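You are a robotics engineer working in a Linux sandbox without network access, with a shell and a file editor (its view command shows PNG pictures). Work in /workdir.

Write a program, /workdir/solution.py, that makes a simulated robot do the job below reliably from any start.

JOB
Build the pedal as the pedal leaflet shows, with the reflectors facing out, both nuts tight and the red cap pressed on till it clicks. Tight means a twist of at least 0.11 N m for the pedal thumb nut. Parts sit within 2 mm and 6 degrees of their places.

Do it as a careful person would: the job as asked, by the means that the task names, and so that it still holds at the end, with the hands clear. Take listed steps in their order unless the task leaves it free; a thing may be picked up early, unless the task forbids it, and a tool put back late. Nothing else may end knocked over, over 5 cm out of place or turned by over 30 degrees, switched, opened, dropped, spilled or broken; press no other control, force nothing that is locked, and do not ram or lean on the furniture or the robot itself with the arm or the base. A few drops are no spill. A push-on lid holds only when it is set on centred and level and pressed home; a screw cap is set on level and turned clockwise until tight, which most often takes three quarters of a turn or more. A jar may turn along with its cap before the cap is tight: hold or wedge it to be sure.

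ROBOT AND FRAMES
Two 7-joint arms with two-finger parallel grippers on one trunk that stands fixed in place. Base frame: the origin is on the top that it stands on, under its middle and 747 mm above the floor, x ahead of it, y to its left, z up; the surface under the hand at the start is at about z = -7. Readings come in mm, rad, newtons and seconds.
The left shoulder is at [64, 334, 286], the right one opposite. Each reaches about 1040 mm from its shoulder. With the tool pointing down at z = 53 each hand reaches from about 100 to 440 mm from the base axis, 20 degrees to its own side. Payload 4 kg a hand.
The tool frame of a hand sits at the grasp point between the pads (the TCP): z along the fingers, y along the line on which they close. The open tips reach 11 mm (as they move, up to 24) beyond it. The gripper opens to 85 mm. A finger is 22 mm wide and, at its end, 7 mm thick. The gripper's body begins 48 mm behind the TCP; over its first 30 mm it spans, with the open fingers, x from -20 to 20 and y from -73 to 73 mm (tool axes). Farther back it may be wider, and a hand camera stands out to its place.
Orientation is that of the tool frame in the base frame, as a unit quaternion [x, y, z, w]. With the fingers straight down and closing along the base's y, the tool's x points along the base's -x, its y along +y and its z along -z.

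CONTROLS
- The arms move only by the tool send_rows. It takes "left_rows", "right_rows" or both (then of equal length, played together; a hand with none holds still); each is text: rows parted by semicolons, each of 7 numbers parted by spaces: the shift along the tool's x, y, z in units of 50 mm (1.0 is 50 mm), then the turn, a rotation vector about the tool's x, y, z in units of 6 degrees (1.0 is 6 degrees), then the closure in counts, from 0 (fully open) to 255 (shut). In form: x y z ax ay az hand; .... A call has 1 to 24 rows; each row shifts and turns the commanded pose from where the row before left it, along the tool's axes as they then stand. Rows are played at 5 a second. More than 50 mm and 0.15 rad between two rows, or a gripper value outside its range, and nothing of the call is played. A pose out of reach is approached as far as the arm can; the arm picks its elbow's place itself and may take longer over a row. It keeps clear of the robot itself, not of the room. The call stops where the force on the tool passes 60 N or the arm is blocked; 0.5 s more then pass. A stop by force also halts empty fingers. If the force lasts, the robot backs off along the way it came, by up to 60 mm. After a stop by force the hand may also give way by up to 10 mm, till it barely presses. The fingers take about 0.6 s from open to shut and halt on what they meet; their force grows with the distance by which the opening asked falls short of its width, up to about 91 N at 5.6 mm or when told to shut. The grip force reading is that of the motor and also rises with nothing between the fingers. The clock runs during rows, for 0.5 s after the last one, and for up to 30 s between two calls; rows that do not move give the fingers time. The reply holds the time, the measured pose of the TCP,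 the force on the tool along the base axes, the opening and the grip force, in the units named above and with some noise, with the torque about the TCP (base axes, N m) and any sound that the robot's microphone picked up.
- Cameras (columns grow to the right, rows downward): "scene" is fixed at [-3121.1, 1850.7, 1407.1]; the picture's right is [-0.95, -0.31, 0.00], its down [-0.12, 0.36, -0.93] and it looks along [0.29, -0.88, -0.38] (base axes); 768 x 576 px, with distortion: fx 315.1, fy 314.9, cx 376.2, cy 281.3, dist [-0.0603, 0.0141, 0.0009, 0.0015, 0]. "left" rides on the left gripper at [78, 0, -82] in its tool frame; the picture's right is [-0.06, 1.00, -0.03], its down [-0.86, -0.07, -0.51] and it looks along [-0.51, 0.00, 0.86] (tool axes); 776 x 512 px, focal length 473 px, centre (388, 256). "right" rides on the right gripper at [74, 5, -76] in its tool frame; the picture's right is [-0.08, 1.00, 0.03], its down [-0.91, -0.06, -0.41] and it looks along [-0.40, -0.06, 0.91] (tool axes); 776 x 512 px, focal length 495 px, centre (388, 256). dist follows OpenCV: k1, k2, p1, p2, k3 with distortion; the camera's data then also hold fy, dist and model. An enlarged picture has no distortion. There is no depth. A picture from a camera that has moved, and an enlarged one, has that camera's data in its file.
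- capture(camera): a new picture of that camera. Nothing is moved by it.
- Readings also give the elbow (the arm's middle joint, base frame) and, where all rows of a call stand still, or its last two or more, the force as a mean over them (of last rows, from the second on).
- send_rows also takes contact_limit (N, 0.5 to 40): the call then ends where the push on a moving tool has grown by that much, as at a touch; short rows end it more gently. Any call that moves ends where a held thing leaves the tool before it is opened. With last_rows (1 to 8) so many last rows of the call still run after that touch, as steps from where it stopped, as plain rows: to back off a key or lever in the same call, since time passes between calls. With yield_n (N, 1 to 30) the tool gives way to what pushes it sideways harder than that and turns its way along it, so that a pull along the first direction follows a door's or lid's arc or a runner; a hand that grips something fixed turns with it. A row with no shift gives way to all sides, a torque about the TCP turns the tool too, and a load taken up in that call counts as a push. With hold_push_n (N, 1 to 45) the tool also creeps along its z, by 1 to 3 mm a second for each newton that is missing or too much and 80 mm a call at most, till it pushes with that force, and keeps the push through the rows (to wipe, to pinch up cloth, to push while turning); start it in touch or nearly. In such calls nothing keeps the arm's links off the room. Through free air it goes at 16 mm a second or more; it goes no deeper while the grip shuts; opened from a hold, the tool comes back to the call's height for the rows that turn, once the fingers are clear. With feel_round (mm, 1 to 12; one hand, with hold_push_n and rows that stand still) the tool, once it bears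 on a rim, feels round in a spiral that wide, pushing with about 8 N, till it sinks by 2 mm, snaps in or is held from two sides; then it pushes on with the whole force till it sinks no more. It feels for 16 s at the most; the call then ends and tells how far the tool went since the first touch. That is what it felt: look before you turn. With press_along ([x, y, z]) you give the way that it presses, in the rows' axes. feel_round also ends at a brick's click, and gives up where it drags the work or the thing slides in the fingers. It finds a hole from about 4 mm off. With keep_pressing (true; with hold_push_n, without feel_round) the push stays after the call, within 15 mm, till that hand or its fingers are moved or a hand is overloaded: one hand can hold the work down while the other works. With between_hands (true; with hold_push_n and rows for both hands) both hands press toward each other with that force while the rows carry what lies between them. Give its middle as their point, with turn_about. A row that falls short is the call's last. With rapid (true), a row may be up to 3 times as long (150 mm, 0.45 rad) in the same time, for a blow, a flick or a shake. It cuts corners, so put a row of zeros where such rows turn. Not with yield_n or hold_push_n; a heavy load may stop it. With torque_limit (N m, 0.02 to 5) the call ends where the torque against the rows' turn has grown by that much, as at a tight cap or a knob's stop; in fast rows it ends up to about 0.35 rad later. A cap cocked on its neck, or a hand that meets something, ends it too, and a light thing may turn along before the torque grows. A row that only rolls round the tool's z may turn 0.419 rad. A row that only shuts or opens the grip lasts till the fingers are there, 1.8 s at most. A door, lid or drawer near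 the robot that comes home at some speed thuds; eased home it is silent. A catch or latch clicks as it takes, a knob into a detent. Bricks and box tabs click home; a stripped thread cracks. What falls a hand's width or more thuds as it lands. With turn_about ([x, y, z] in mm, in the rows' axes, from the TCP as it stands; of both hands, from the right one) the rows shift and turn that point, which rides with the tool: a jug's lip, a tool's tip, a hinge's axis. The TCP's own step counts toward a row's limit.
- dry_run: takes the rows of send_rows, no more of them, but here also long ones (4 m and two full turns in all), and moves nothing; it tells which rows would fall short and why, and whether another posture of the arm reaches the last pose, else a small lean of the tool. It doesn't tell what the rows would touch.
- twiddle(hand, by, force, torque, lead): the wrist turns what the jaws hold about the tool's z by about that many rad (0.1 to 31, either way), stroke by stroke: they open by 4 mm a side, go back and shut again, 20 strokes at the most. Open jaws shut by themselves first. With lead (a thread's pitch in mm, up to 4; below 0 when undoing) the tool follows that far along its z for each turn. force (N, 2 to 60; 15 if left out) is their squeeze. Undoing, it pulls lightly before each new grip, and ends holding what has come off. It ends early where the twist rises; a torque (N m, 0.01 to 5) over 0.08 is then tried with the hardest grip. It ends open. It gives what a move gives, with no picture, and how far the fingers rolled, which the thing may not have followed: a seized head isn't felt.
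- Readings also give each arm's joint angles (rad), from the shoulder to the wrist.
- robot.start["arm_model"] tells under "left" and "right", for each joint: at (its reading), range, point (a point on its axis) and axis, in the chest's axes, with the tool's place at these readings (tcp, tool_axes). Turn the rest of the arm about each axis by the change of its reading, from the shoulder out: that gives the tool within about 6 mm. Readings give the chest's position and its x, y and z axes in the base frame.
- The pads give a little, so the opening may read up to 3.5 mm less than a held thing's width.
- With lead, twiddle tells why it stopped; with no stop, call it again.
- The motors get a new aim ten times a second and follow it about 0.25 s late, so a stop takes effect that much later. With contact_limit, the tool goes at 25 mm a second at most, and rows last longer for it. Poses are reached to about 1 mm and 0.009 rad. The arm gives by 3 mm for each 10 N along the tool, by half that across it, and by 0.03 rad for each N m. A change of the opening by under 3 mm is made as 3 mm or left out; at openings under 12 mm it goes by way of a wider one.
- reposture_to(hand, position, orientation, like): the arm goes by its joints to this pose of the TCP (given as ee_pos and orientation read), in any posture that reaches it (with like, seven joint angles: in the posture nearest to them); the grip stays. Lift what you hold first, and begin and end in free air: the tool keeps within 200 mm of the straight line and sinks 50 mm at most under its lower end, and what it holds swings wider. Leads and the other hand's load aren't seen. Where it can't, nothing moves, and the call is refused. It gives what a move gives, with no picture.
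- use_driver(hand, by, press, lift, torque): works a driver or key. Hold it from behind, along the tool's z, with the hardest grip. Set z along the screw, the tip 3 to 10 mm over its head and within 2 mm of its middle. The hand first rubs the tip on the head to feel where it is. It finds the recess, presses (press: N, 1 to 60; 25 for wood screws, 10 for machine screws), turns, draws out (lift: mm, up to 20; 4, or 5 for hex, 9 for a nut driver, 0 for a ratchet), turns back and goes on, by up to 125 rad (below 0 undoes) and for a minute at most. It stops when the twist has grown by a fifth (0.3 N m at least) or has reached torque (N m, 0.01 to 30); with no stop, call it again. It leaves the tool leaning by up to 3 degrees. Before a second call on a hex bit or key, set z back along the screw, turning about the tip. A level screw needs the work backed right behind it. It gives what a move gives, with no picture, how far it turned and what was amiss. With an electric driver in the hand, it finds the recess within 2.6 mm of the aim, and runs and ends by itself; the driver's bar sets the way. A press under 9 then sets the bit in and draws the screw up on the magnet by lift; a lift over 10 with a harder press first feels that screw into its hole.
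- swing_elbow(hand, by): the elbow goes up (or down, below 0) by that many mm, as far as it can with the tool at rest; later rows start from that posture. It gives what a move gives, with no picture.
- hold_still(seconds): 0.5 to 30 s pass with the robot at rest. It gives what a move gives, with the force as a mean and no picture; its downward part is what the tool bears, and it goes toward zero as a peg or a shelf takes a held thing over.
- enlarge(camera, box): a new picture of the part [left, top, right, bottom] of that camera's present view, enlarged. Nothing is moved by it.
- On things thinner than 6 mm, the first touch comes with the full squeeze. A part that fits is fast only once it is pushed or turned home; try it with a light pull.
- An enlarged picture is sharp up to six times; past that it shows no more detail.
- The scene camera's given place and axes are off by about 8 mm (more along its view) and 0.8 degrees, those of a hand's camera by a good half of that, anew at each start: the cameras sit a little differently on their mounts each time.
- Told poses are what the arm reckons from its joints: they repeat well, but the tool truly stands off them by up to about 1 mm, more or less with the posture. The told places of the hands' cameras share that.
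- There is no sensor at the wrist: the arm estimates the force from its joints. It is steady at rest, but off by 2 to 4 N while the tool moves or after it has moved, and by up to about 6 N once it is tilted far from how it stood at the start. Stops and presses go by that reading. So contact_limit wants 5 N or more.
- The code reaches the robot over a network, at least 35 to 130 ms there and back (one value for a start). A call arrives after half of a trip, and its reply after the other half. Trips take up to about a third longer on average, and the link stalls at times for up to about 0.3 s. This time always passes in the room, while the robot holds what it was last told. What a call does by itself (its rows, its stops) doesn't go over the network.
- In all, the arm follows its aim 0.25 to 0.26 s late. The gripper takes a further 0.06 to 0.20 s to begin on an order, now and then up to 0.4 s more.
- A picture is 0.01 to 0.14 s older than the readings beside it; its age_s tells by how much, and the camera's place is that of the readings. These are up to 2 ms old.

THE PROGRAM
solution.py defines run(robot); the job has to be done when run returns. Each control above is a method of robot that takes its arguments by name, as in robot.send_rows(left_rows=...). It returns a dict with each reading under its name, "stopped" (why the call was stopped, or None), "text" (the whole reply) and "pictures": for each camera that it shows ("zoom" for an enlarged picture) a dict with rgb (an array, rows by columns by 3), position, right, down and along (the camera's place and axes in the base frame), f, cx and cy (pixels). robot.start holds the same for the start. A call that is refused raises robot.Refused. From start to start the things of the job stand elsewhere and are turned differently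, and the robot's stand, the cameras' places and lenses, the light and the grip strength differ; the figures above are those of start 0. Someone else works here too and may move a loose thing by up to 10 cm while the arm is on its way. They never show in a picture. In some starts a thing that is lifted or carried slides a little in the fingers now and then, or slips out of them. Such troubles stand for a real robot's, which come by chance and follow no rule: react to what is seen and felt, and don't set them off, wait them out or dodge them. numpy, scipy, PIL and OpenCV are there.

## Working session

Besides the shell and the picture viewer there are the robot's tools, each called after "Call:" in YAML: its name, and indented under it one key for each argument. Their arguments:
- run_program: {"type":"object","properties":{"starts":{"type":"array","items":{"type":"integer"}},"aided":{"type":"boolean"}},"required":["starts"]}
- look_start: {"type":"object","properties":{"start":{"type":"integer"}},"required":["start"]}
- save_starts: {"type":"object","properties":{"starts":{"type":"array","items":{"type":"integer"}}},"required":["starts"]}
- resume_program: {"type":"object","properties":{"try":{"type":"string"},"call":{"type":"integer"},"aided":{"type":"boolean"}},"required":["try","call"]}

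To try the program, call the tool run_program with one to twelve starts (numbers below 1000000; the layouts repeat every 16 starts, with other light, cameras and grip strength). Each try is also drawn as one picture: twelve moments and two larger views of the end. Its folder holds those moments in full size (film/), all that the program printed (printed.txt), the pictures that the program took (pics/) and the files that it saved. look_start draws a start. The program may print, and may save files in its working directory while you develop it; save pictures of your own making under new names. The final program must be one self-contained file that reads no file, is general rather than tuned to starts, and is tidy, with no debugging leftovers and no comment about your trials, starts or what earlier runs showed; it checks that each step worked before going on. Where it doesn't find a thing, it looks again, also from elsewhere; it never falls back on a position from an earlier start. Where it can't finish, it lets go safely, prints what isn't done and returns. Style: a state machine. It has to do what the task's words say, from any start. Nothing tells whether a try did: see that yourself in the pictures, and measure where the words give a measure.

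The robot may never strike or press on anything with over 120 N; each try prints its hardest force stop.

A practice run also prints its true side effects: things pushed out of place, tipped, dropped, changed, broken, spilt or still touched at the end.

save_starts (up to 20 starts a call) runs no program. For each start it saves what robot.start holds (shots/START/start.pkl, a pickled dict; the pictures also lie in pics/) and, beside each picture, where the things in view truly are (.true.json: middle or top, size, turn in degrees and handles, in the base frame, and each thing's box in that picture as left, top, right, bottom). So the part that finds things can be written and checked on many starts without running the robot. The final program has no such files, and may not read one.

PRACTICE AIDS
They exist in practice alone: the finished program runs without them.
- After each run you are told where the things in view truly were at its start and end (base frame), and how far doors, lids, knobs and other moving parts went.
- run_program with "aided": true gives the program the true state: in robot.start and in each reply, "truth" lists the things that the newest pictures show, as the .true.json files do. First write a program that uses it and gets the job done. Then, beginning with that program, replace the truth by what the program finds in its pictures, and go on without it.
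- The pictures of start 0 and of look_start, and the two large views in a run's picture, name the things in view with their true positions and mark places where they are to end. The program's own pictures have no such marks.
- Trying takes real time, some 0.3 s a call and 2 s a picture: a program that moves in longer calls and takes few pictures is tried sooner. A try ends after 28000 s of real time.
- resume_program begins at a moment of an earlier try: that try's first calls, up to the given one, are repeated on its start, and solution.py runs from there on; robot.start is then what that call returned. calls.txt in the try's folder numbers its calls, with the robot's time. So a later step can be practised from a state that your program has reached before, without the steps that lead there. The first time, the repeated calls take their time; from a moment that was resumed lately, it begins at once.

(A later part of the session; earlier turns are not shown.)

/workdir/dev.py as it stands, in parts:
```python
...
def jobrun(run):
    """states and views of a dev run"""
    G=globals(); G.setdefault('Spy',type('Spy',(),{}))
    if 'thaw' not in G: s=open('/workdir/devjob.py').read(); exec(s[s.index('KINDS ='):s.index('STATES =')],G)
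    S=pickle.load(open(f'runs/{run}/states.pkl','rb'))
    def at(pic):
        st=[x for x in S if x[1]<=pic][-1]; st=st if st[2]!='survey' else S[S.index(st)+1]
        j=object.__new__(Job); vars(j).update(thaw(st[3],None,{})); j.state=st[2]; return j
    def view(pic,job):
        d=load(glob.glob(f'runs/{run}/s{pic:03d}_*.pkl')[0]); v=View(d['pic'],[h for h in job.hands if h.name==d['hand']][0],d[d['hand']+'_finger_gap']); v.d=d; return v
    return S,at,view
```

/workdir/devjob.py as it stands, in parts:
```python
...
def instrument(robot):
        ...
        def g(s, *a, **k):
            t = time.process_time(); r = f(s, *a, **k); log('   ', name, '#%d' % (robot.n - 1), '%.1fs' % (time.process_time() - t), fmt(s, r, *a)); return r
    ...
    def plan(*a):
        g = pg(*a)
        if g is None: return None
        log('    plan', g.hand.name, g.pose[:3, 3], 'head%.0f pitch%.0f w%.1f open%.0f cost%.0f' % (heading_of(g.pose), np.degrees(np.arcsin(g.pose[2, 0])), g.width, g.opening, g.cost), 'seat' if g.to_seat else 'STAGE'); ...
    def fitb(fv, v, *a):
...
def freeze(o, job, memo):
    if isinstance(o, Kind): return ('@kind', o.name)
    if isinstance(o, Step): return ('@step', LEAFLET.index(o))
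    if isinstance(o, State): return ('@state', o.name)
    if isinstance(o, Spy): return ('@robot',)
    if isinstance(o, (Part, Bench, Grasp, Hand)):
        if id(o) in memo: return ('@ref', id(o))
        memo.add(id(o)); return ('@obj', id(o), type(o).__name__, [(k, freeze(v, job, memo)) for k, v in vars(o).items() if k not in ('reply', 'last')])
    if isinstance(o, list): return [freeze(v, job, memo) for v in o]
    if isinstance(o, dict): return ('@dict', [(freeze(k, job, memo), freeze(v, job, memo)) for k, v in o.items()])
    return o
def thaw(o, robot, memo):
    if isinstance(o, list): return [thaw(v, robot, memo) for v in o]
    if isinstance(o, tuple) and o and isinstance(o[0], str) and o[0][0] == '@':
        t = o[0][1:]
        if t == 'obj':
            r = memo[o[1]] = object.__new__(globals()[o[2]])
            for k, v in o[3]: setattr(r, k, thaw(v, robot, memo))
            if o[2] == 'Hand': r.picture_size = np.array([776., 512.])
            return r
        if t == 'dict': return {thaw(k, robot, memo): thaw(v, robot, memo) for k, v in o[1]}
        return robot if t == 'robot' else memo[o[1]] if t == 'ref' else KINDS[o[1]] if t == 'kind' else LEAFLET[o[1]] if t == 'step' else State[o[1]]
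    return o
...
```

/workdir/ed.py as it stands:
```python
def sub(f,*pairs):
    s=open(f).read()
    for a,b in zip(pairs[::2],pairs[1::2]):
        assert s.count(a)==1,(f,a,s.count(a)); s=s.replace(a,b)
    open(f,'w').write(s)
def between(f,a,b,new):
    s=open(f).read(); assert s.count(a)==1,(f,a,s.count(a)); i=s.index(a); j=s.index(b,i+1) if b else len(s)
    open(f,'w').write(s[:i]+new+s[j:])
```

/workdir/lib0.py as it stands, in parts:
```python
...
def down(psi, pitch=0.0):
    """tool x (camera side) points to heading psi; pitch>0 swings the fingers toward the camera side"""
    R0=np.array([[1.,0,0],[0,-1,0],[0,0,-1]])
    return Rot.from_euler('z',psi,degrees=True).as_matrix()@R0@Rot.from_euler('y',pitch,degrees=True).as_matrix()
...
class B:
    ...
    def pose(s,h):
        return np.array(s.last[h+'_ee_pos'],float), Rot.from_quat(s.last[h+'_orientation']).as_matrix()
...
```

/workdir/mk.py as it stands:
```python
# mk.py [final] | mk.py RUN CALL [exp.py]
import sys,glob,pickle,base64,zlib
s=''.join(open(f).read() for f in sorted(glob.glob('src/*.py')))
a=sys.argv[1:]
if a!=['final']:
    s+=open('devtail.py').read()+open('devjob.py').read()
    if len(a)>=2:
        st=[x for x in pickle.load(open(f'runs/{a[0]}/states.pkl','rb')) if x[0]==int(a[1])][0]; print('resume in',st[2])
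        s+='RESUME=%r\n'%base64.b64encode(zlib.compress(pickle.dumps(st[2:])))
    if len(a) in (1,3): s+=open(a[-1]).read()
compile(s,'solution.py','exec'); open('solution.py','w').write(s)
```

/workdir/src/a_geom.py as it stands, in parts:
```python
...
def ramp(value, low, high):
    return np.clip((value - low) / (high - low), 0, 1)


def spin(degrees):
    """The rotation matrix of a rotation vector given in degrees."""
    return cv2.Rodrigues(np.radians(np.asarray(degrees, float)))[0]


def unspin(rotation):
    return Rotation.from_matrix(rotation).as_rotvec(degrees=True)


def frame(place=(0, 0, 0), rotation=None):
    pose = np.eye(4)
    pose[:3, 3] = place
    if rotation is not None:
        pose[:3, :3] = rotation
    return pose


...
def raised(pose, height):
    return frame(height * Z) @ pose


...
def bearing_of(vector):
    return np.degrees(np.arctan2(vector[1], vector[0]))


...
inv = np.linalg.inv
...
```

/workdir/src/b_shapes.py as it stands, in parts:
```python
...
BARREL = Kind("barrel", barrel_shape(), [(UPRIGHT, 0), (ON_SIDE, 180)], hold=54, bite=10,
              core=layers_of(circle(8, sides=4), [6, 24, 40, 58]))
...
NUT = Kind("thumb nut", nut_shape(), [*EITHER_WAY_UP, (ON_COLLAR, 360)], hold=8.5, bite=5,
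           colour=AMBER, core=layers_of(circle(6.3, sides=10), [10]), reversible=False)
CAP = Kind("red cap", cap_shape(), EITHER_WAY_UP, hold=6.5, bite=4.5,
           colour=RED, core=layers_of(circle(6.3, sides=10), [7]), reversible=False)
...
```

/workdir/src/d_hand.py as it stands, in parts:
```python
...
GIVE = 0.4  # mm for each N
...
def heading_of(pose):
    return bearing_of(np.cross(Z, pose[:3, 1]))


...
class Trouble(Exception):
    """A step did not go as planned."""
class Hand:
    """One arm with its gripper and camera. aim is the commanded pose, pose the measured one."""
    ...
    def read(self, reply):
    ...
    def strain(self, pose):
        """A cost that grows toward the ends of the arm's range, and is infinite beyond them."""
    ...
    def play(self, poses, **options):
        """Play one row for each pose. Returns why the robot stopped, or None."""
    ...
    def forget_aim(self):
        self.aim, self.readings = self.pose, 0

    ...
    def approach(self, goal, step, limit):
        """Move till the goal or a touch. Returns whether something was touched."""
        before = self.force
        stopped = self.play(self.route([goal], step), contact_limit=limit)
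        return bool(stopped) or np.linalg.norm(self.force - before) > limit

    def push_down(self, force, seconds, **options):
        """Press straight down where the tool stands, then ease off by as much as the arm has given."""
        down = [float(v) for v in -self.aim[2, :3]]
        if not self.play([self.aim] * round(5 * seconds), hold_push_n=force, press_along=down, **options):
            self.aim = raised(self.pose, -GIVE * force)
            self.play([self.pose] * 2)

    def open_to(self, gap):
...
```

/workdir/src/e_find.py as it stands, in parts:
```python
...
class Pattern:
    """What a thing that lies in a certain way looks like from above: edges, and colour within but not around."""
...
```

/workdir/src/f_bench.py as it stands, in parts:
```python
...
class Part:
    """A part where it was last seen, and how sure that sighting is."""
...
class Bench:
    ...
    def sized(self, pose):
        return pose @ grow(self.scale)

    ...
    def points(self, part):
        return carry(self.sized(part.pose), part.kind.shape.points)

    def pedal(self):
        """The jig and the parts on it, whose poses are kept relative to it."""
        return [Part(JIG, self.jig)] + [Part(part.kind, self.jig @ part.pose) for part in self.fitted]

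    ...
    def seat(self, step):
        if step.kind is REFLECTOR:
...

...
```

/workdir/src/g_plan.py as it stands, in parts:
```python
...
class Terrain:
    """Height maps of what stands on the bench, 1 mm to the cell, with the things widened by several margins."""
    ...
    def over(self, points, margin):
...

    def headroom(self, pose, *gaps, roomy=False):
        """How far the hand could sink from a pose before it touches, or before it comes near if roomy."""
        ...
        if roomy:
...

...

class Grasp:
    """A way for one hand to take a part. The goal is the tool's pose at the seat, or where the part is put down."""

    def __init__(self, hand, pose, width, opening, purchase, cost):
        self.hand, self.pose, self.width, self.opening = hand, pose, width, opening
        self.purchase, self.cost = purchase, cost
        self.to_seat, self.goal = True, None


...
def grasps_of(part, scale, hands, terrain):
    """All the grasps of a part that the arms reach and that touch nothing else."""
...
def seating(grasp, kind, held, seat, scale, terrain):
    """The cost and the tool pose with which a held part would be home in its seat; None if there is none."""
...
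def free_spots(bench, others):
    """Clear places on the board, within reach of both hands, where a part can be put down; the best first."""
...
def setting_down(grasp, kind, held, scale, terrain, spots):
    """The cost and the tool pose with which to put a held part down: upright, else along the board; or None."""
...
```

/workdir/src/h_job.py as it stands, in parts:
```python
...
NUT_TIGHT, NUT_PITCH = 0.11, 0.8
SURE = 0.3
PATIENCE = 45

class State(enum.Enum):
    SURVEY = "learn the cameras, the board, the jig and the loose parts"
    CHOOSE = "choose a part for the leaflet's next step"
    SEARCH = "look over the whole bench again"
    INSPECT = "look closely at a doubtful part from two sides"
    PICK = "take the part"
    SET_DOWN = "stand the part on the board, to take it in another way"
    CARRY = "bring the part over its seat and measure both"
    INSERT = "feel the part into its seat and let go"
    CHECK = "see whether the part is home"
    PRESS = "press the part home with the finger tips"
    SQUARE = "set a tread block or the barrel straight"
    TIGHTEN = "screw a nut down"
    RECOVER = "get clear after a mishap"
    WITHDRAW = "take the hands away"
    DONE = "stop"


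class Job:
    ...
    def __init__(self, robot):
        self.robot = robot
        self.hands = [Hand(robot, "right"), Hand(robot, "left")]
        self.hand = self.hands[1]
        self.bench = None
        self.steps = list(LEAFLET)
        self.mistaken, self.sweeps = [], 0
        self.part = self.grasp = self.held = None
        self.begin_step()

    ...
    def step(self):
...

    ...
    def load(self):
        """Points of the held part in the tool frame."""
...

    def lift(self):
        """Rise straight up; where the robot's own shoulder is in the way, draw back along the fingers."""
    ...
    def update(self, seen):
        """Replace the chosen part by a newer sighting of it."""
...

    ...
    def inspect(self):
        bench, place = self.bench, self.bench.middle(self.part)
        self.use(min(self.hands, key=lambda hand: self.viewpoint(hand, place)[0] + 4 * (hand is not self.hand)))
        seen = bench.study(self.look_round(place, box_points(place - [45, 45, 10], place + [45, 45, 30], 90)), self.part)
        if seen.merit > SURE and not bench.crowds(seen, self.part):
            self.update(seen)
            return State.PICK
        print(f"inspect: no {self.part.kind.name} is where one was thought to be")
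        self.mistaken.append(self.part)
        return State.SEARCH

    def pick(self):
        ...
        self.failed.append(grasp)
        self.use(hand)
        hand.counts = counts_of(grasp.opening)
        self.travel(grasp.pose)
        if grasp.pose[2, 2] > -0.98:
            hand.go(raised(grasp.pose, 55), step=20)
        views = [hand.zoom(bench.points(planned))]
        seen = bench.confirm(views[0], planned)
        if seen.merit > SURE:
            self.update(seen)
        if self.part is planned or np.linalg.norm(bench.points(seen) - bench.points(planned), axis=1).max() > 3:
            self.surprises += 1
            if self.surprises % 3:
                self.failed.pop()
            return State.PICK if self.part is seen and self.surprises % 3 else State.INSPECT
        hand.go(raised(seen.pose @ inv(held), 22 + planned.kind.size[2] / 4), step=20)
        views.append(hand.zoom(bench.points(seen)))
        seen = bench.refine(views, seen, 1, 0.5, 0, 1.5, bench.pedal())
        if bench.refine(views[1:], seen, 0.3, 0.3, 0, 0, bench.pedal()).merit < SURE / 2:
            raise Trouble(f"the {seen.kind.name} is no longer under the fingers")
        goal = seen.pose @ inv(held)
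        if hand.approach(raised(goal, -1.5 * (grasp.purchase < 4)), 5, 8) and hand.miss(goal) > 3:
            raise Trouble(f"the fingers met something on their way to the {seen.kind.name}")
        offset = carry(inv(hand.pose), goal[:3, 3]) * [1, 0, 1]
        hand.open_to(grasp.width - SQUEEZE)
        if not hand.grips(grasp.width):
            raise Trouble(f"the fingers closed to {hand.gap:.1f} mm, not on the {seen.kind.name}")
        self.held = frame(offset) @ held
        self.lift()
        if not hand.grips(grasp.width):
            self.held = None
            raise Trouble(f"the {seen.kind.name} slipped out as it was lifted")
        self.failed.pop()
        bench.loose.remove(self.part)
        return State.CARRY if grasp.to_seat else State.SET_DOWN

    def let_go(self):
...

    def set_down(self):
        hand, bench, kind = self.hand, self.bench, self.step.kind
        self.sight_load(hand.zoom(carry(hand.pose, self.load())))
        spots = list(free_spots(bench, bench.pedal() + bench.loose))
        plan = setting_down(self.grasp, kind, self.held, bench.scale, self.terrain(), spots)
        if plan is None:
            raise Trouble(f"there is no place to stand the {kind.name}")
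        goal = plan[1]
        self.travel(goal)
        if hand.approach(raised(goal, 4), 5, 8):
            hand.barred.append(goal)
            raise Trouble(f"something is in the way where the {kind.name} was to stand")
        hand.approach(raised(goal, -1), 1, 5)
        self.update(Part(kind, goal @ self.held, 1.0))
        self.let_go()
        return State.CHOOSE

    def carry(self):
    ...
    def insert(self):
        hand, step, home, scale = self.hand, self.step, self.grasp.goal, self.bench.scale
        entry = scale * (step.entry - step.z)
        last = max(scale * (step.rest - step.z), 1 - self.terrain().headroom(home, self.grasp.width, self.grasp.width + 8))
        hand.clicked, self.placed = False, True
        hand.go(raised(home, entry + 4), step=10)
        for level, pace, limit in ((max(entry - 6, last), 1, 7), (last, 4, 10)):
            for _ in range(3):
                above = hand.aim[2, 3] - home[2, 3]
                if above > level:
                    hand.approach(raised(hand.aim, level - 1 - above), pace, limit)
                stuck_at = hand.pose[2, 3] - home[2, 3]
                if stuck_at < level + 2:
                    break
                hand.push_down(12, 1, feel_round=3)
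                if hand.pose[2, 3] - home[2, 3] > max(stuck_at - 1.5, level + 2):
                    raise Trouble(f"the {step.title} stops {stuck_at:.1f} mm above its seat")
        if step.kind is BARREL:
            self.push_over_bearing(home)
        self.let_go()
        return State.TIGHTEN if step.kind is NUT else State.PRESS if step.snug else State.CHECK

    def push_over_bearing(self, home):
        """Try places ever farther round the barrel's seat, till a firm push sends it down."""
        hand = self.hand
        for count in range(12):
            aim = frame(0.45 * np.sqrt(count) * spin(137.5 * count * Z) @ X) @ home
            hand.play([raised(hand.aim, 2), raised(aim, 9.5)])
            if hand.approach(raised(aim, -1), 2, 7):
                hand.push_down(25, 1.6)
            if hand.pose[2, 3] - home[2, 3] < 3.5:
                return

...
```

```bash
cd /workdir && python3 -c "
import cv2
im=cv2.imread('start0/pics/000_scene.png'); print(im.shape)
import glob; print(glob.glob('runs/034_start20/*')[:12]); print(glob.glob('runs/034_start20/film/*'))
"; cat t2.py; cat t7.py
```

```text
(576, 768, 3)
['runs/034_start20/s070_left.pkl', 'runs/034_start20/s141_left.pkl', 'runs/034_start20/s156_right.pkl', 'runs/034_start20/s022_left.pkl', 'runs/034_start20/s097_right.pkl', 'runs/034_start20/s057_left.pkl', 'runs/034_start20/s143_left.pkl', 'runs/034_start20/s208_left.pkl', 'runs/034_start20/s180_left.pkl', 'runs/034_start20/log.txt', 'runs/034_start20/s017_left.pkl', 'runs/034_start20/s152_right.pkl']
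['runs/034_start20/film/05_259s.png', 'runs/034_start20/film/06_327s.png', 'runs/034_start20/film/02_63s.png', 'runs/034_start20/film/08_827s.png', 'runs/034_start20/film/00_0s.png', 'runs/034_start20/film/07_451s.png', 'runs/034_start20/film/04_184s.png', 'runs/034_start20/film/09_1079s.png', 'runs/034_start20/film/11_1373s.png', 'runs/034_start20/film/10_1196s.png', 'runs/034_start20/film/01_40s.png', 'runs/034_start20/film/03_126s.png']
exec(open('dev.py').read())
_pg=plan_grasp
def plan_grasp(*a):
    g=_pg(*a)
    if g is None: raise Trouble()
    return g
class R: start=pickle.load(open('shots/3/start.pkl','rb'))
hands=[Hand(R,'left'),Hand(R,'right')]; print([h.shoulder for h in hands])
def truthparts(b,T):
    out=[]
    for t in T:
        k=KN.get(t['name'])
        if k: Rm=spin(t['yaw']*Z)@spin(t['tilt']*(X if t['tilt'] else Y)); out.append(Part(k,frame(t['centre']-Rm@k.centre*b.scale,Rm),1))
    return out
for r in pickle.load(open('CAL.pkl','rb')):
    b,V,T=oldbench(r); 
    try: b.loose=[Part(KN[n],p,m) for n,p,m in pickle.load(open(f'v/loose_{r}.pkl','rb'))]
    except FileNotFoundError:
        b.take_stock(V,[s.kind for s in LEAFLET],[]); pickle.dump([({v:k for k,v in KN.items()}[p.kind],p.pose,p.merit) for p in b.loose],open(f'v/loose_{r}.pkl','wb'))
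    out=[]; t0=time.time()
    for st in LEAFLET:
        p=[p for p in b.loose if p.kind is st.kind][0]; seat=frame(b.scale*np.array([st.x,0,st.z]),spin(180*Z*(st.x<0)))
        try:
            g=plan_grasp(p,b.jig@seat,b,hands,[]); out.append('%s:%s%d/%d c%.0f%s'%(st.kind.name[-4:],g.hand.name[0].upper(),heading_of(g.pose),round(np.degrees(np.arcsin(g.pose[2,0]))),g.cost,'' if g.to_seat else ' STAGE(%d/%d)'%(heading_of(g.goal),round(np.degrees(np.arcsin(g.goal[2,0]))))))
        except Trouble as e: out.append('FAIL '+st.title+str(b.middle(p).round()))
        b.loose.remove(p); b.fitted.append(Part(st.kind,seat))
    print(r[9:],'%.1fs'%(time.time()-t0),' '.join(out))
# chains of plans for randomly lying parts
exec(open('dev.py').read())
_pg=plan_grasp
def plan_grasp(*a):
    g=_pg(*a)
    if g is None: raise Trouble()
    return g
class R: start=pickle.load(open('shots/3/start.pkl','rb'))
hands=[Hand(R,'left'),Hand(R,'right')]
rng=np.random.default_rng(int(sys.argv[1])); from collections import Counter; C=Counter()
def lean(P): return round(np.degrees(np.arcsin(P[2,0])))
for r in list(pickle.load(open('CAL.pkl','rb')))[int(sys.argv[1])%2::2]:
    b,V,T=oldbench(r); del V
    b.loose=[Part(KN[n],p,m) for n,p,m in pickle.load(open(f'v/loose_{r}.pkl','rb'))]
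    for st in LEAFLET:
        p=[p for p in b.loose if p.kind is st.kind][0]; seat=frame(b.scale*np.array([st.x,0,st.z]),spin(180*Z*(st.x<0))); b.loose.remove(p); k=st.kind
        ter=Terrain(b,b.pedal()+b.loose)
        wi=rng.integers(len(k.ways)); wi=wi or rng.integers(len(k.ways)); pat=Pattern(k,*k.ways[wi],b.scale)
        while 1:
            xy=carry(b.sized(b.board),[rng.uniform(-400,400),rng.uniform(-170,160),0]); off=b.beyond(xy,b.board,BOARD_OUTLINE)
            if abs(off)<pat.radius: continue
            xy[2]=b.board_z if off<0 else b.table_z
            q=Part(k,frame(xy,spin(rng.uniform(0,360)*Z))@pat.pose,1)
            if ter.over(b.points(q),7)>-1: break
        out=[]; t0=time.time(); res='LOOP'
        for n in range(5):
            b.loose.append(q)
            try: g=plan_grasp(q,b.jig@seat,b,hands,[])
            except Trouble: res='FAIL'; b.loose.remove(q); break
            b.loose.remove(q); out.append('%s%d/%d c%.0f>%d/%d'%(g.hand.name[0].upper(),heading_of(g.pose),lean(g.pose),g.cost,heading_of(g.goal),lean(g.goal)))
            if g.to_seat: res=n; break
            q=Part(k,g.goal@inv(g.pose)@q.pose,1); q.pose=raised(q.pose,b.board_z-b.points(q)[:,2].min())
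        C[k.name,int(wi),res]+=1
        if res not in (0,1) or len(sys.argv)>2: print(r[9:],k.name,wi,xy.round(),res,'%.1fs'%(time.time()-t0),' | '.join(out),flush=True)
        b.fitted.append(Part(st.kind,seat))
print(sorted(C.items(),key=str))
```

```bash
cd /workdir && python3 -c "
import cv2
im=cv2.imread('runs/034_start20/film/09_1079s.png'); print(im.shape); cv2.imwrite('v/a.png',im)
"; grep -h "hold_push_n" runs/034*/moves.txt | grep -v feel | sed -E "s/.*'hold_push_n': ([0-9]+).* F (\[[^]]*\]).*/\1 \2/" | tr '\n' ';'
```

```text
(400, 640, 3)
25 [-2.0, -3.2, 11.4];45 [-3.7, -5.4, 45.7];45 [-4.6, 11.3, 46.3];45 [-6.4, 11.6, 46.2];25 [-4.7, -0.2, 23.4];45 [-1.9, -6.5, 43.4];45 [-5.1, 9.8, 46.7];20 [-2.9, -3.6, 21.0];45 [-2.9, 12.1, 44.9];25 [-2.0, -2.4, 24.2];45 [-3.2, -7.9, 45.7];45 [-4.0, 6.9, 43.1];25 [0.6, -1.5, 24.0];45 [-1.2, -7.2, 46.5];45 [-6.7, 8.1, 46.4];45 [-3.9, 12.0, 45.2];
```

View /workdir/v/a.png

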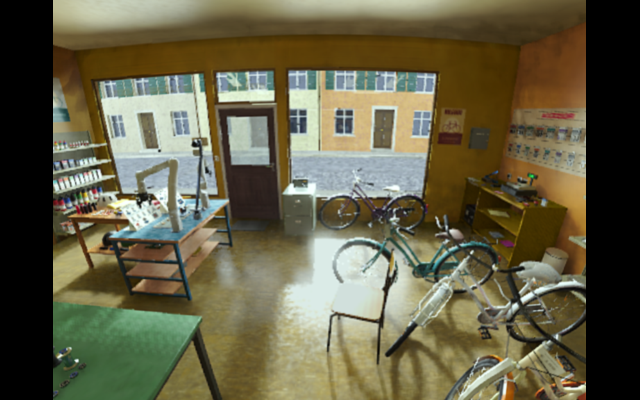

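```bash
cd /workdir && cp -r src src_034 && cat > e1.py <<'E'
from ed import *
sub('src/d_hand.py','''            self.aim = raised(self.pose, -GIVE * force)
            self.play([self.pose] * 2)
''','''            self.aim = raised(self.pose, -GIVE * np.clip(self.force[2], 0, force))
            self.play([self.pose] * 2)
            self.forget_aim()
''')
sub('src/g_plan.py','''class Grasp:
    """A way for one hand to take a part. The goal is the tool's pose at the seat, or where the part is put down."""
''','''class Errand(enum.Enum):
    """What a grasp is for, with what it costs to have to take the part again afterward."""
    SEAT = 0
    SET_DOWN = 35
    SLIDE = 80


class Grasp:
    """A way for one hand to take a part. The goal is the tool's pose where it lets go again."""
''','''        self.to_seat, self.goal = True, None''','''        self.errand = self.goal = None''')
between('src/g_plan.py','def plan_grasp(',None,'''def way_out(points, terrain):
    """The shortest level shift that takes a hemmed-in part into the open; None if there is none, or no need."""
    if terrain.over(points, 18) > -3:
        return None
    for distance, angle in itertools.product(range(10, 41, 5), range(0, 360, 15)):
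        shifts = np.outer(np.arange(5, distance + 11, 5), spin(angle * Z) @ X)
        if (all(terrain.over(points + shift, 18) > -3 for shift in shifts[-3:])
                and all(abs(terrain.over(points + shift, 1)) < 3 for shift in shifts)):
            return shifts[-1]
    return None


def sliding(grasp, shift, terrain):
    """The cost and the tool pose with which a pinched part is slid by a shift; None if it can't be."""
    if shift is None:
        return None
    poses = [frame(share * shift + 2 * Z) @ grasp.pose for share in (0.25, 0.5, 0.75, 1)]
    if min(terrain.headroom(pose, grasp.width, grasp.width + 8) for pose in poses) < 0:
        return None
    return grasp.hand.strain(poses[-1]) + 30 * ramp(grasp.purchase, 6, 2), poses[-1]


def plan_grasp(part, seat, bench, hands, failed):
    """The best grasp from which a part can go to its seat, else to a place where it is easier to take; or None."""
    others = bench.pedal() + [other for other in bench.loose if other is not part]
    terrain = Terrain(bench, others)
    grasps = list(grasps_of(part, bench.scale, hands, terrain))
    for grasp in grasps:
        grasp.cost += sum(40 * ramp(np.linalg.norm(unspin(old.pose[:3, :3].T @ grasp.pose[:3, :3])), 45, 0)
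                          for old in failed if old.hand is grasp.hand)
    grasps.sort(key=lambda grasp: grasp.cost)
    spots, shift = list(free_spots(bench, others)), way_out(bench.points(part), terrain)
    best, least = None, np.inf
    for errand in Errand:
        for grasp in itertools.takewhile(lambda grasp: grasp.cost + errand.value < least, grasps):
            held = inv(grasp.pose) @ part.pose
            if errand is Errand.SEAT:
                onward = seating(grasp, part.kind, held, seat, bench.scale, terrain)
            elif errand is Errand.SET_DOWN:
                onward = setting_down(grasp, part.kind, held, bench.scale, terrain, spots)
            else:
                onward = sliding(grasp, shift, terrain)
            if onward and grasp.cost + errand.value + onward[0] < least:
                best, least = grasp, grasp.cost + errand.value + onward[0]
                best.errand, best.goal = errand, onward[1]
    return best
''')
sub('src/h_job.py','''SURE = 0.3
''','''SURE, PLAIN = 0.3, 0.45  # merits of a sighting that counts, and of one that needs no second look
''','''    SET_DOWN = "stand''','''    SLIDE = "slide a hemmed-in part into the open"
    SET_DOWN = "stand''',
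'''        self.part = self.grasp = self.held = None
''','''        self.part = self.studied = self.grasp = self.held = None
''',
'''            self.update(seen)
            return State.PICK
        print(f"inspect''','''            self.update(seen)
            self.studied = seen
            return State.PICK
        print(f"inspect''',
'''        if seen.merit > SURE:
            self.update(seen)
        if self.part is planned''','''        if seen.merit > (SURE if planned is self.studied else PLAIN):
            self.update(seen)
        if self.part is planned''',
'''        self.held = frame(offset) @ held
        self.lift()
''','''        self.held = frame(offset) @ held
        if grasp.errand is Errand.SLIDE:
            return State.SLIDE
        self.lift()
''','''        return State.CARRY if grasp.to_seat else State.SET_DOWN
''','''        return State.CARRY if grasp.errand is Errand.SEAT else State.SET_DOWN
''','''    def set_down(self):
''','''    def slide(self):
        hand = self.hand
        hand.play([raised(hand.aim, 2)])
        hand.approach(self.grasp.goal, 3, 10)
        hand.approach(raised(hand.aim, -2), 1, 5)
        self.update(Part(self.step.kind, hand.pose @ self.held, 1.0))
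        self.let_go()
        if np.linalg.norm((hand.pose - self.grasp.goal)[:2, 3]) < 10:
            self.failed.pop()
        return State.INSPECT

    def set_down(self):
''')
between('src/h_job.py','        for level, pace, limit in','    def push_over_bearing','''        self.sink(home, max(entry - 6, last), 1, 7)
        self.sink(home, last, 4, 10)
        strayed = np.linalg.norm((hand.pose - home)[:2, 3]) > 3
        if step.kind is BARREL:
            self.push_over_bearing(raised(hand.pose, home[2, 3] - hand.pose[2, 3]) if strayed else home)
        self.let_go()
        if strayed:
            return State.CHECK
        return State.TIGHTEN if step.kind is NUT else State.PRESS if step.snug else State.CHECK

    def sink(self, home, level, pace, limit):
        """Lower the held part to a level over its seat. Where it sticks, push; where that fails, feel round."""
        hand = self.hand
        for feeling in ({}, {"feel_round": 3}) * 3:
            above = hand.aim[2, 3] - home[2, 3]
            if above > level:
                hand.approach(raised(hand.aim, level - 1 - above), pace, limit)
            stuck_at = hand.pose[2, 3] - home[2, 3]
            if stuck_at < level + 2:
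                return
            hand.push_down(12 if feeling else 9, 1, **feeling)
            if feeling and hand.pose[2, 3] - home[2, 3] > max(stuck_at - 1.5, level + 2):
                raise Trouble(f"the {self.step.title} stops {stuck_at:.1f} mm above its seat")

''')
sub('devjob.py',"'seat' if g.to_seat else 'STAGE'","{'SEAT': 'seat', 'SET_DOWN': 'STAGE', 'SLIDE': 'STAGE-SLIDE'}[g.errand.name], 'pur%.1f' % g.purchase")
for f in ('t2.py','t7.py'):
    s=open(f).read().replace('g.to_seat','(g.errand is Errand.SEAT)'); open(f,'w').write(s)
E
python3 e1.py && cat > t13.py <<'E'
# chains for parts lying against the board's edge
exec(open('dev.py').read())
class R: start=pickle.load(open('shots/3/start.pkl','rb'))
hands=[Hand(R,'left'),Hand(R,'right')]
rng=np.random.default_rng(int(sys.argv[1])); from collections import Counter; C=Counter()
def lean(P): return round(np.degrees(np.arcsin(P[2,0])))
def chain(b,q,seat):
    out=[]; t0=time.time(); res='LOOP'; k=q.kind
    for n in range(5):
        b.loose.append(q); g=plan_grasp(q,seat,b,hands,[]); b.loose.remove(q)
        if g is None: res='FAIL'; break
        out.append('%s %s%d/%d w%.0f p%.0f c%.0f>%d/%d'%(g.errand.name[:4],g.hand.name[0].upper(),heading_of(g.pose),lean(g.pose),g.width,g.purchase,g.cost,heading_of(g.goal),lean(g.goal)))
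        if g.errand is Errand.SEAT: res=n; break
        z=b.points(q)[:,2].min() if g.errand is Errand.SLIDE else b.board_z
        q=Part(k,g.goal@inv(g.pose)@q.pose,1); q.pose=raised(q.pose,z-b.points(q)[:,2].min())
    return res,'%.1fs '%(time.time()-t0)+' | '.join(out[:-1] if res!='FAIL' else out)
S,at,view=jobrun('034_start20'); j=at(58); b=j.bench; p=j.part; b.loose.remove(p); seat=b.seat(j.step)
print(chain(b,p,seat))
ter=Terrain(b,b.pedal()+b.loose)
for k,wi in [(NUT,2)]*int(sys.argv[2])+[(CAP,2)]*int(sys.argv[3]):
    pat=Pattern(k,*k.ways[wi],b.scale); x=rng.uniform(-350,350); yaw=rng.uniform(0,360); side=rng.choice([-1,-1,1]); y=105
    while 1:
        xy=carry(b.sized(b.board),[x,side*y,0]); xy[2]=b.table_z; y+=1
        q=Part(k,frame(xy,spin(yaw*Z))@pat.pose,1)
        if ter.over(b.points(q),1)>-1 or y>200: break
    q.pose=frame(b.board[:3,1]*side*rng.uniform(0,3)**2)@q.pose
    print(k.name,xy.round(),'top%.0f'%bearing_of(q.pose[:3,2]),*chain(b,q,seat),flush=True)
E
python3 t13.py 1 16 4
```

```text
(3, '17.4s SLID L-180/20 w19 p9 c66>-180/20 | SET_ L-36/0 w18 p5 c1>-90/0 | SET_ R90/-38 w18 p7 c10>-60/52')
thumb nut [146. -70.  -7.] top-108 3 22.5s SLID L-150/-10 w19 p5 c58>-150/-10 | SET_ L-107/0 w18 p5 c10>-90/0 | SET_ R-90/-30 w18 p7 c16>-59/60
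thumb nut [151.  66.  -7.] top62 2 12.0s SLID R152/0 w14 p9 c33>152/0 | SET_ R62/-38 w18 p7 c18>-59/52
thumb nut [148.  -0.  -7.] top108 1 0.7s SET_ R107/-35 w18 p3 c93>-30/52
thumb nut [144. -88.  -7.] top29 2 5.3s SET_ L-165/0 w19 p5 c57>-90/0 | SET_ R-76/52 w18 p7 c26>119/-38
thumb nut [386.  61.  -7.] top73 2 23.3s SLID R-16/10 w14 p6 c34>-16/10 | SET_ R73/-30 w18 p7 c13>-59/60
thumb nut [157. 139.  -7.] top4 0 0.9s 
thumb nut [152.  87.  -7.] top85 3 26.0s SLID R-5/0 w14 p9 c22>-5/0 | SET_ R84/0 w18 p5 c0>90/0 | SET_ R90/-38 w18 p7 c10>-59/52
thumb nut [ 374. -225.   -7.] top105 0 1.4s 
thumb nut [157. 168.  -7.] top-101 2 13.4s SLID L-10/-30 w14 p6 c38>-10/-30 | SET_ L79/42 w18 p3 c57>59/-45
thumb nut [ 144. -146.   -7.] top-170 3 24.6s SLID L-170/0 w18 p5 c11>-170/0 | SET_ L-170/0 w18 p5 c1>-90/0 | SET_ R-90/-30 w18 p7 c16>-59/60
thumb nut [ 367. -356.   -7.] top-76 2 9.6s SLID L165/-38 w19 p6 c67>165/-38 | SET_ R-75/-28 w18 p2 c46>-59/60
thumb nut [160. 235.  -7.] top141 3 27.9s SLID R0/-20 w19 p9 c53>0/-20 | SET_ R-39/-10 w18 p6 c5>90/-10 | SET_ R-90/-30 w18 p7 c16>-59/60
thumb nut [ 145. -125.   -7.] top4 3 14.7s SLID L-176/0 w18 p5 c18>-176/0 | SET_ L-176/0 w18 p5 c10>-90/0 | SET_ R89/-38 w18 p7 c10>-59/52
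thumb nut [378. -80.  -7.] top-179 2 17.3s SLID L-178/-20 w18 p2 c33>-178/-20 | SET_ L1/45 w18 p7 c34>59/-45
thumb nut [ 369. -290.   -7.] top156 1 2.7s SLID R155/-9 w18 p2 c35>155/-9
thumb nut [ 369. -278.   -7.] top-21 3 19.5s SLID R158/-9 w18 p3 c34>158/-9 | SET_ L158/-20 w18 p6 c9>-90/-20 | SET_ R89/-38 w18 p7 c10>-59/52
red cap [ 369. -314.   -7.] top-140 3 24.7s SLID R-139/-9 w17 p2 c35>-139/-9 | SET_ R-139/-10 w17 p5 c12>90/-10 | SET_ R90/-38 w17 p7 c10>-59/52
red cap [387.  81.  -7.] top-87 1 10.1s SLID R2/0 w13 p8 c23>2/0
red cap [ 373. -222.   -7.] top-149 2 6.2s SLID L0/10 w20 p8 c59>0/10 | SET_ L30/52 w17 p6 c33>29/-38
red cap [ 142. -157.   -7.] top-160 3 27.5s SLID L-160/10 w17 p5 c15>-160/10 | SET_ L-160/0 w17 p4 c3>-90/0 | SET_ R90/48 w17 p3 c65>-59/-38
```

```bash
cd /workdir && python3 - <<'E'
from ed import *
sub('src/g_plan.py','SLIDE = 80','SLIDE = 60')
sub('src/h_job.py','PATIENCE = 45','PATIENCE = 60')
E
python3 mk.py && echo ok
```

```text
ok
```

Call:
run_program:
  starts: [20,16,52,48,68,49]
  aided: true

```text
start 20: the program crashed; ended at 129 s after 68 calls; force stops 0; side effects: pd bearing2 is still touched; picture: runs/035_start20/film.png
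truly, at the start (base frame, mm): pedal barrel middle [349.0, -406.0, 36.0], turned -65.0 degrees; pedal end plate middle [313.0, -293.0, 18.0], turned 87.0 degrees; pedal thumb nut middle [263.0, -237.0, 11.0], turned 95.0 degrees; dust cap middle [319.0, -371.0, 11.0], turned -45.0 degrees; cassette leaflet middle [586.0, 147.0, 123.0], turned -93.0 degrees; pedal leaflet middle [538.0, -325.0, 123.0], turned -88.0 degrees; pedal board middle [263.0, -69.0, 7.0], turned -93.0 degrees; pedal spindle in its jig middle [209.0, -66.0, 63.0], turned -93.0 degrees
truly, at the end (base frame, mm): pedal bearing middle [183.0, -221.0, 16.0], turned -104.0 degrees; pedal bearing middle [180.0, -288.0, 142.0], turned 68.0 degrees; pedal barrel middle [349.0, -406.0, 36.0], turned -65.0 degrees; rubber tread block middle [123.0, -76.0, 24.0], turned -71.0 degrees; pedal reflector middle [306.0, 216.0, 35.0], turned -97.0 degrees; rubber tread block middle [185.0, 114.0, 36.0], turned -176.0 degrees; pedal reflector middle [303.0, 101.0, 35.0], turned 85.0 degrees; pedal end plate middle [313.0, -293.0, 18.0], turned 87.0 degrees; pedal thumb nut middle [141.0, -168.0, 1.0], turned -126.0 degrees; pedal thumb nut middle [263.0, -237.0, 11.0], turned 95.0 degrees; dust cap middle [319.0, -371.0, 11.0], turned -45.0 degrees; pedal spindle in its jig middle [209.0, -66.0, 63.0], turned -93.0 degrees; pedal board middle [263.0, -69.0, 7.0], turned -93.0 degrees; pedal leaflet middle [538.0, -325.0, 123.0], turned -88.0 degrees
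Traceback (most recent call last):
  File "solution.py", line 2152, in run
    Job(robot).run()
    ~~~~~~~~~~~~~~^^
  File "solution.py", line 1576, in run
    state = self.attempt(getattr(self, state.name.lower())) or State.RECOVER
            ~~~~~~~~~~~~^^^^^^^^^^^^^^^^^^^^^^^^^^^^^^^^^^^
  File "solution.py", line 2108, in attempt
    save_state(s, action.__name__, robot)
    ~~~~~~~~~~^^^^^^^^^^^^^^^^^^^^^^^^^^^
  File "solution.py", line 2138, in save_state
    pickle.dump(STATES, open('states.pkl', 'wb'))
    ~~~~~~~~~~~^^^^^^^^^^^^^^^^^^^^^^^^^^^^^^^^^^
_pickle.PicklingError: Can't pickle <enum 'Errand'>: import of module '<run_path>' failed

start 16: the program crashed; ended at 135 s after 70 calls; force stops 0; side effects: pd bearing1 is still touched; picture: runs/035_start16/film.png
truly, at the start (base frame, mm): rubber tread block middle [228.0, 134.0, 37.0], turned -39.0 degrees; pedal reflector middle [274.0, 165.0, 36.0], turned 103.0 degrees; rubber tread block middle [279.0, -200.0, 37.0], turned 116.0 degrees; pedal reflector middle [266.0, 66.0, 36.0], turned 94.0 degrees; pedal end plate middle [346.0, -324.0, 18.0], turned -96.0 degrees; pedal thumb nut middle [390.0, -350.0, 12.0], turned 82.0 degrees; pedal leaflet middle [570.0, -290.0, 117.0], turned -88.0 degrees; pedal board middle [260.0, -101.0, 7.0], turned -85.0 degrees; pedal spindle in its jig middle [206.0, -106.0, 64.0], turned -85.0 degrees; cassette leaflet middle [552.0, 156.0, 117.0], turned -85.0 degrees
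truly, at the end (base frame, mm): pedal bearing middle [200.0, -266.0, 145.0], turned -98.0 degrees; pedal bearing middle [206.0, -335.0, 16.0], turned -103.0 degrees; pedal barrel middle [321.0, -398.0, 37.0], turned -140.0 degrees; rubber tread block middle [228.0, 134.0, 37.0], turned -39.0 degrees; pedal reflector middle [274.0, 165.0, 36.0], turned 103.0 degrees; rubber tread block middle [279.0, -200.0, 37.0], turned 116.0 degrees; pedal reflector middle [266.0, 66.0, 36.0], turned 94.0 degrees; pedal end plate middle [346.0, -324.0, 18.0], turned -96.0 degrees; pedal thumb nut middle [390.0, -350.0, 12.0], turned 82.0 degrees; pedal thumb nut middle [151.0, -291.0, 2.0], turned 92.0 degrees; dust cap middle [169.0, -206.0, 12.0], turned 16.0 degrees; pedal spindle in its jig middle [206.0, -106.0, 64.0], turned -85.0 degrees; pedal board middle [260.0, -101.0, 7.0], turned -85.0 degrees; pedal leaflet middle [570.0, -290.0, 117.0], turned -88.0 degrees; hub in its jig middle [344.0, -94.0, -159.0], turned -85.0 degrees
Traceback (most recent call last):
  File "solution.py", line 2152, in run
    Job(robot).run()
    ~~~~~~~~~~~~~~^^
  File "solution.py", line 1576, in run
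    state = self.attempt(getattr(self, state.name.lower())) or State.RECOVER
            ~~~~~~~~~~~~^^^^^^^^^^^^^^^^^^^^^^^^^^^^^^^^^^^
  File "solution.py", line 2108, in attempt
    save_state(s, action.__name__, robot)
    ~~~~~~~~~~^^^^^^^^^^^^^^^^^^^^^^^^^^^
  File "solution.py", line 2138, in save_state
    pickle.dump(STATES, open('states.pkl', 'wb'))
    ~~~~~~~~~~~^^^^^^^^^^^^^^^^^^^^^^^^^^^^^^^^^^
_pickle.PicklingError: Can't pickle <enum 'Errand'>: import of module '<run_path>' failed

start 52: the program crashed; ended at 133 s after 71 calls; force stops 0; side effects: none; picture: runs/035_start52/film.png
truly, at the start (base frame, mm): pedal barrel middle [349.0, -406.0, 36.0], turned -65.0 degrees; pedal end plate middle [313.0, -293.0, 18.0], turned 87.0 degrees; pedal thumb nut middle [263.0, -237.0, 11.0], turned 95.0 degrees; dust cap middle [319.0, -371.0, 11.0], turned -45.0 degrees; pedal leaflet middle [538.0, -325.0, 123.0], turned -88.0 degrees; cassette leaflet middle [586.0, 147.0, 123.0], turned -93.0 degrees; pedal board middle [263.0, -69.0, 7.0], turned -93.0 degrees; pedal spindle in its jig middle [209.0, -66.0, 63.0], turned -93.0 degrees
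truly, at the end (base frame, mm): pedal bearing middle [180.0, -220.0, 17.0], turned -98.0 degrees; pedal bearing middle [180.0, -289.0, 16.0], turned 68.0 degrees; pedal barrel middle [349.0, -406.0, 36.0], turned -65.0 degrees; rubber tread block middle [123.0, -76.0, 24.0], turned -71.0 degrees; pedal reflector middle [306.0, 216.0, 35.0], turned -97.0 degrees; rubber tread block middle [185.0, 114.0, 36.0], turned -176.0 degrees; pedal reflector middle [303.0, 101.0, 35.0], turned 85.0 degrees; pedal end plate middle [313.0, -293.0, 18.0], turned 87.0 degrees; pedal thumb nut middle [142.0, -168.0, 1.0], turned -122.0 degrees; pedal thumb nut middle [263.0, -237.0, 11.0], turned 95.0 degrees; dust cap middle [319.0, -371.0, 11.0], turned -45.0 degrees; pedal spindle in its jig middle [209.0, -66.0, 63.0], turned -93.0 degrees; pedal board middle [263.0, -69.0, 7.0], turned -93.0 degrees; pedal leaflet middle [538.0, -325.0, 123.0], turned -88.0 degrees; hub in its jig middle [348.0, -73.0, -161.0], turned -93.0 degrees
pick: the bearing slipped out as it was lifted
Traceback (most recent call last):
  File "solution.py", line 2152, in run
    Job(robot).run()
    ~~~~~~~~~~~~~~^^
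  File "solution.py", line 1576, in run
    state = self.attempt(getattr(self, state.name.lower())) or State.RECOVER
            ~~~~~~~~~~~~^^^^^^^^^^^^^^^^^^^^^^^^^^^^^^^^^^^
  File "solution.py", line 2108, in attempt
    save_state(s, action.__name__, robot)
    ~~~~~~~~~~^^^^^^^^^^^^^^^^^^^^^^^^^^^
  File "solution.py", line 2138, in save_state
    pickle.dump(STATES, open('states.pkl', 'wb'))
    ~~~~~~~~~~~^^^^^^^^^^^^^^^^^^^^^^^^^^^^^^^^^^
_pickle.PicklingError: Can't pickle <enum 'Errand'>: import of module '<run_path>' failed

start 48: the program crashed; ended at 139 s after 72 calls; force stops 0; side effects: pd bearing1 is still touched; picture: runs/035_start48/film.png
truly, at the start (base frame, mm): rubber tread block middle [228.0, 134.0, 37.0], turned -39.0 degrees; pedal end plate middle [346.0, -324.0, 18.0], turned -96.0 degrees; pedal thumb nut middle [390.0, -350.0, 12.0], turned 82.0 degrees; pedal leaflet middle [570.0, -290.0, 117.0], turned -88.0 degrees; cassette leaflet middle [552.0, 156.0, 117.0], turned -85.0 degrees; bicycle bell middle [805.0, -67.0, 43.0], turned 53.0 degrees; bicycle bell lever middle [824.0, -41.0, 44.0], turned to -0.0 degrees (shut 0.0, open 35.0); pedal board middle [260.0, -101.0, 7.0], turned -85.0 degrees; bicycle bell middle [890.0, -66.0, 43.0], turned 16.0 degrees; bicycle bell middle [866.0, 72.0, 43.0], turned 0.0 degrees
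truly, at the end (base frame, mm): pedal bearing middle [200.0, -266.0, 146.0], turned -102.0 degrees; pedal bearing middle [206.0, -335.0, 16.0], turned -103.0 degrees; pedal barrel middle [321.0, -398.0, 37.0], turned -140.0 degrees; rubber tread block middle [228.0, 134.0, 37.0], turned -39.0 degrees; pedal reflector middle [274.0, 165.0, 36.0], turned 103.0 degrees; rubber tread block middle [279.0, -200.0, 37.0], turned 116.0 degrees; pedal reflector middle [266.0, 66.0, 36.0], turned 94.0 degrees; pedal end plate middle [346.0, -324.0, 18.0], turned -96.0 degrees; pedal thumb nut middle [390.0, -350.0, 12.0], turned 82.0 degrees; pedal thumb nut middle [153.0, -297.0, 2.0], turned 71.0 degrees; dust cap middle [169.0, -206.0, 12.0], turned 16.0 degrees; pedal spindle in its jig middle [206.0, -106.0, 64.0], turned -85.0 degrees; pedal board middle [260.0, -101.0, 7.0], turned -85.0 degrees; pedal leaflet middle [570.0, -290.0, 117.0], turned -88.0 degrees
truly, parts that move: bicycle bell lever turns from 0 (shut) to 35 (open) degrees: -0 at the start, -0 to -0 on the way, -0 at the end
Traceback (most recent call last):
  File "solution.py", line 2152, in run
    Job(robot).run()
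    ~~~~~~~~~~~~~~^^
  File "solution.py", line 1576, in run
    state = self.attempt(getattr(self, state.name.lower())) or State.RECOVER
            ~~~~~~~~~~~~^^^^^^^^^^^^^^^^^^^^^^^^^^^^^^^^^^^
  File "solution.py", line 2108, in attempt
    save_state(s, action.__name__, robot)
    ~~~~~~~~~~^^^^^^^^^^^^^^^^^^^^^^^^^^^
  File "solution.py", line 2138, in save_state
    pickle.dump(STATES, open('states.pkl', 'wb'))
    ~~~~~~~~~~~^^^^^^^^^^^^^^^^^^^^^^^^^^^^^^^^^^
_pickle.PicklingError: Can't pickle <enum 'Errand'>: import of module '<run_path>' failed

start 68: the program crashed; ended at 144 s after 73 calls; force stops 0; side effects: pd bearing2 is still touched; picture: runs/035_start68/film.png
truly, at the start (base frame, mm): pedal barrel middle [349.0, -406.0, 36.0], turned -65.0 degrees; pedal reflector middle [306.0, 216.0, 35.0], turned -97.0 degrees; rubber tread block middle [185.0, 114.0, 36.0], turned -176.0 degrees; pedal reflector middle [303.0, 101.0, 35.0], turned 85.0 degrees; pedal end plate middle [313.0, -293.0, 18.0], turned 87.0 degrees; pedal thumb nut middle [263.0, -237.0, 11.0], turned 95.0 degrees; dust cap middle [319.0, -371.0, 11.0], turned -45.0 degrees; pedal leaflet middle [538.0, -325.0, 123.0], turned -88.0 degrees; pedal board middle [263.0, -69.0, 7.0], turned -93.0 degrees; pedal spindle in its jig middle [209.0, -66.0, 63.0], turned -93.0 degrees; cassette leaflet middle [586.0, 147.0, 123.0], turned -93.0 degrees
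truly, at the end (base frame, mm): pedal bearing middle [183.0, -221.0, 16.0], turned -104.0 degrees; pedal bearing middle [180.0, -289.0, 142.0], turned 68.0 degrees; pedal barrel middle [349.0, -406.0, 36.0], turned -65.0 degrees; rubber tread block middle [123.0, -76.0, 24.0], turned -71.0 degrees; pedal reflector middle [306.0, 216.0, 35.0], turned -97.0 degrees; rubber tread block middle [185.0, 114.0, 36.0], turned -176.0 degrees; pedal reflector middle [303.0, 101.0, 35.0], turned 85.0 degrees; pedal end plate middle [313.0, -293.0, 18.0], turned 87.0 degrees; pedal thumb nut middle [122.0, -171.0, 1.0], turned -105.0 degrees; pedal thumb nut middle [263.0, -237.0, 11.0], turned 95.0 degrees; dust cap middle [319.0, -371.0, 11.0], turned -45.0 degrees; pedal spindle in its jig middle [209.0, -66.0, 63.0], turned -93.0 degrees; pedal board middle [263.0, -69.0, 7.0], turned -93.0 degrees; pedal leaflet middle [538.0, -325.0, 123.0], turned -88.0 degrees
Traceback (most recent call last):
  File "solution.py", line 2152, in run
    Job(robot).run()
    ~~~~~~~~~~~~~~^^
  File "solution.py", line 1576, in run
    state = self.attempt(getattr(self, state.name.lower())) or State.RECOVER
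            ~~~~~~~~~~~~^^^^^^^^^^^^^^^^^^^^^^^^^^^^^^^^^^^
  File "solution.py", line 2108, in attempt
    save_state(s, action.__name__, robot)
    ~~~~~~~~~~^^^^^^^^^^^^^^^^^^^^^^^^^^^
  File "solution.py", line 2138, in save_state
    pickle.dump(STATES, open('states.pkl', 'wb'))
    ~~~~~~~~~~~^^^^^^^^^^^^^^^^^^^^^^^^^^^^^^^^^^
_pickle.PicklingError: Can't pickle <enum 'Errand'>: import of module '<run_path>' failed

start 49: the program crashed; ended at 134 s after 70 calls; force stops 0; side effects: pd bearing1 is still touched; picture: runs/035_start49/film.png
truly, at the start (base frame, mm): pedal end plate middle [341.0, -272.0, 21.0], turned 99.0 degrees; pedal thumb nut middle [418.0, -186.0, 4.0], turned 86.0 degrees; pedal leaflet middle [559.0, -255.0, 124.0], turned -87.0 degrees; cassette leaflet middle [569.0, 182.0, 124.0], turned -87.0 degrees; pedal board middle [268.0, -63.0, 10.0], turned -87.0 degrees; bicycle bell middle [759.0, -33.0, 46.0], turned -18.0 degrees
truly, at the end (base frame, mm): pedal bearing middle [205.0, -215.0, 142.0], turned -96.0 degrees; pedal bearing middle [209.0, -281.0, 19.0], turned -83.0 degrees; pedal barrel middle [208.0, -448.0, 8.0], turned -178.0 degrees; rubber tread block middle [193.0, 167.0, 38.0], turned 2.0 degrees; pedal reflector middle [278.0, 183.0, 37.0], turned 87.0 degrees; rubber tread block middle [96.0, 83.0, 27.0], turned -98.0 degrees; pedal reflector middle [282.0, 115.0, 37.0], turned 93.0 degrees; pedal end plate middle [341.0, -272.0, 21.0], turned 99.0 degrees; pedal thumb nut middle [418.0, -186.0, 4.0], turned 86.0 degrees; pedal thumb nut middle [288.0, -276.0, 15.0], turned -176.0 degrees; dust cap middle [161.0, -346.0, 4.0], turned 159.0 degrees; pedal spindle in its jig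 middle [216.0, -66.0, 64.0], turned -87.0 degrees; pedal board middle [268.0, -63.0, 10.0], turned -87.0 degrees; pedal leaflet middle [559.0, -255.0, 124.0], turned -87.0 degrees; hub in its jig middle [353.0, -59.0, -156.0], turned -87.0 degrees
Traceback (most recent call last):
  File "solution.py", line 2152, in run
    Job(robot).run()
    ~~~~~~~~~~~~~~^^
  File "solution.py", line 1576, in run
    state = self.attempt(getattr(self, state.name.lower())) or State.RECOVER
            ~~~~~~~~~~~~^^^^^^^^^^^^^^^^^^^^^^^^^^^^^^^^^^^
  File "solution.py", line 2108, in attempt
    save_state(s, action.__name__, robot)
    ~~~~~~~~~~^^^^^^^^^^^^^^^^^^^^^^^^^^^
  File "solution.py", line 2138, in save_state
    pickle.dump(STATES, open('states.pkl', 'wb'))
    ~~~~~~~~~~~^^^^^^^^^^^^^^^^^^^^^^^^^^^^^^^^^^
_pickle.PicklingError: Can't pickle <enum 'Errand'>: import of module '<run_path>' failed
```

```bash
cd /workdir && python3 - <<'E'
from ed import *
sub('devjob.py',"    if isinstance(o, Spy): return","    if isinstance(o, Errand): return ('@errand', o.name)\n    if isinstance(o, Spy): return",
"        if t == 'dict':","        if t == 'errand': return Errand[o[1]]\n        if t == 'dict':")
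E
rm -rf runs/035_*; python3 mk.py && echo ok; df -h . | tail -1
```

```text
ok
/dev/vda        252G  5.7G   76G   8% /
```

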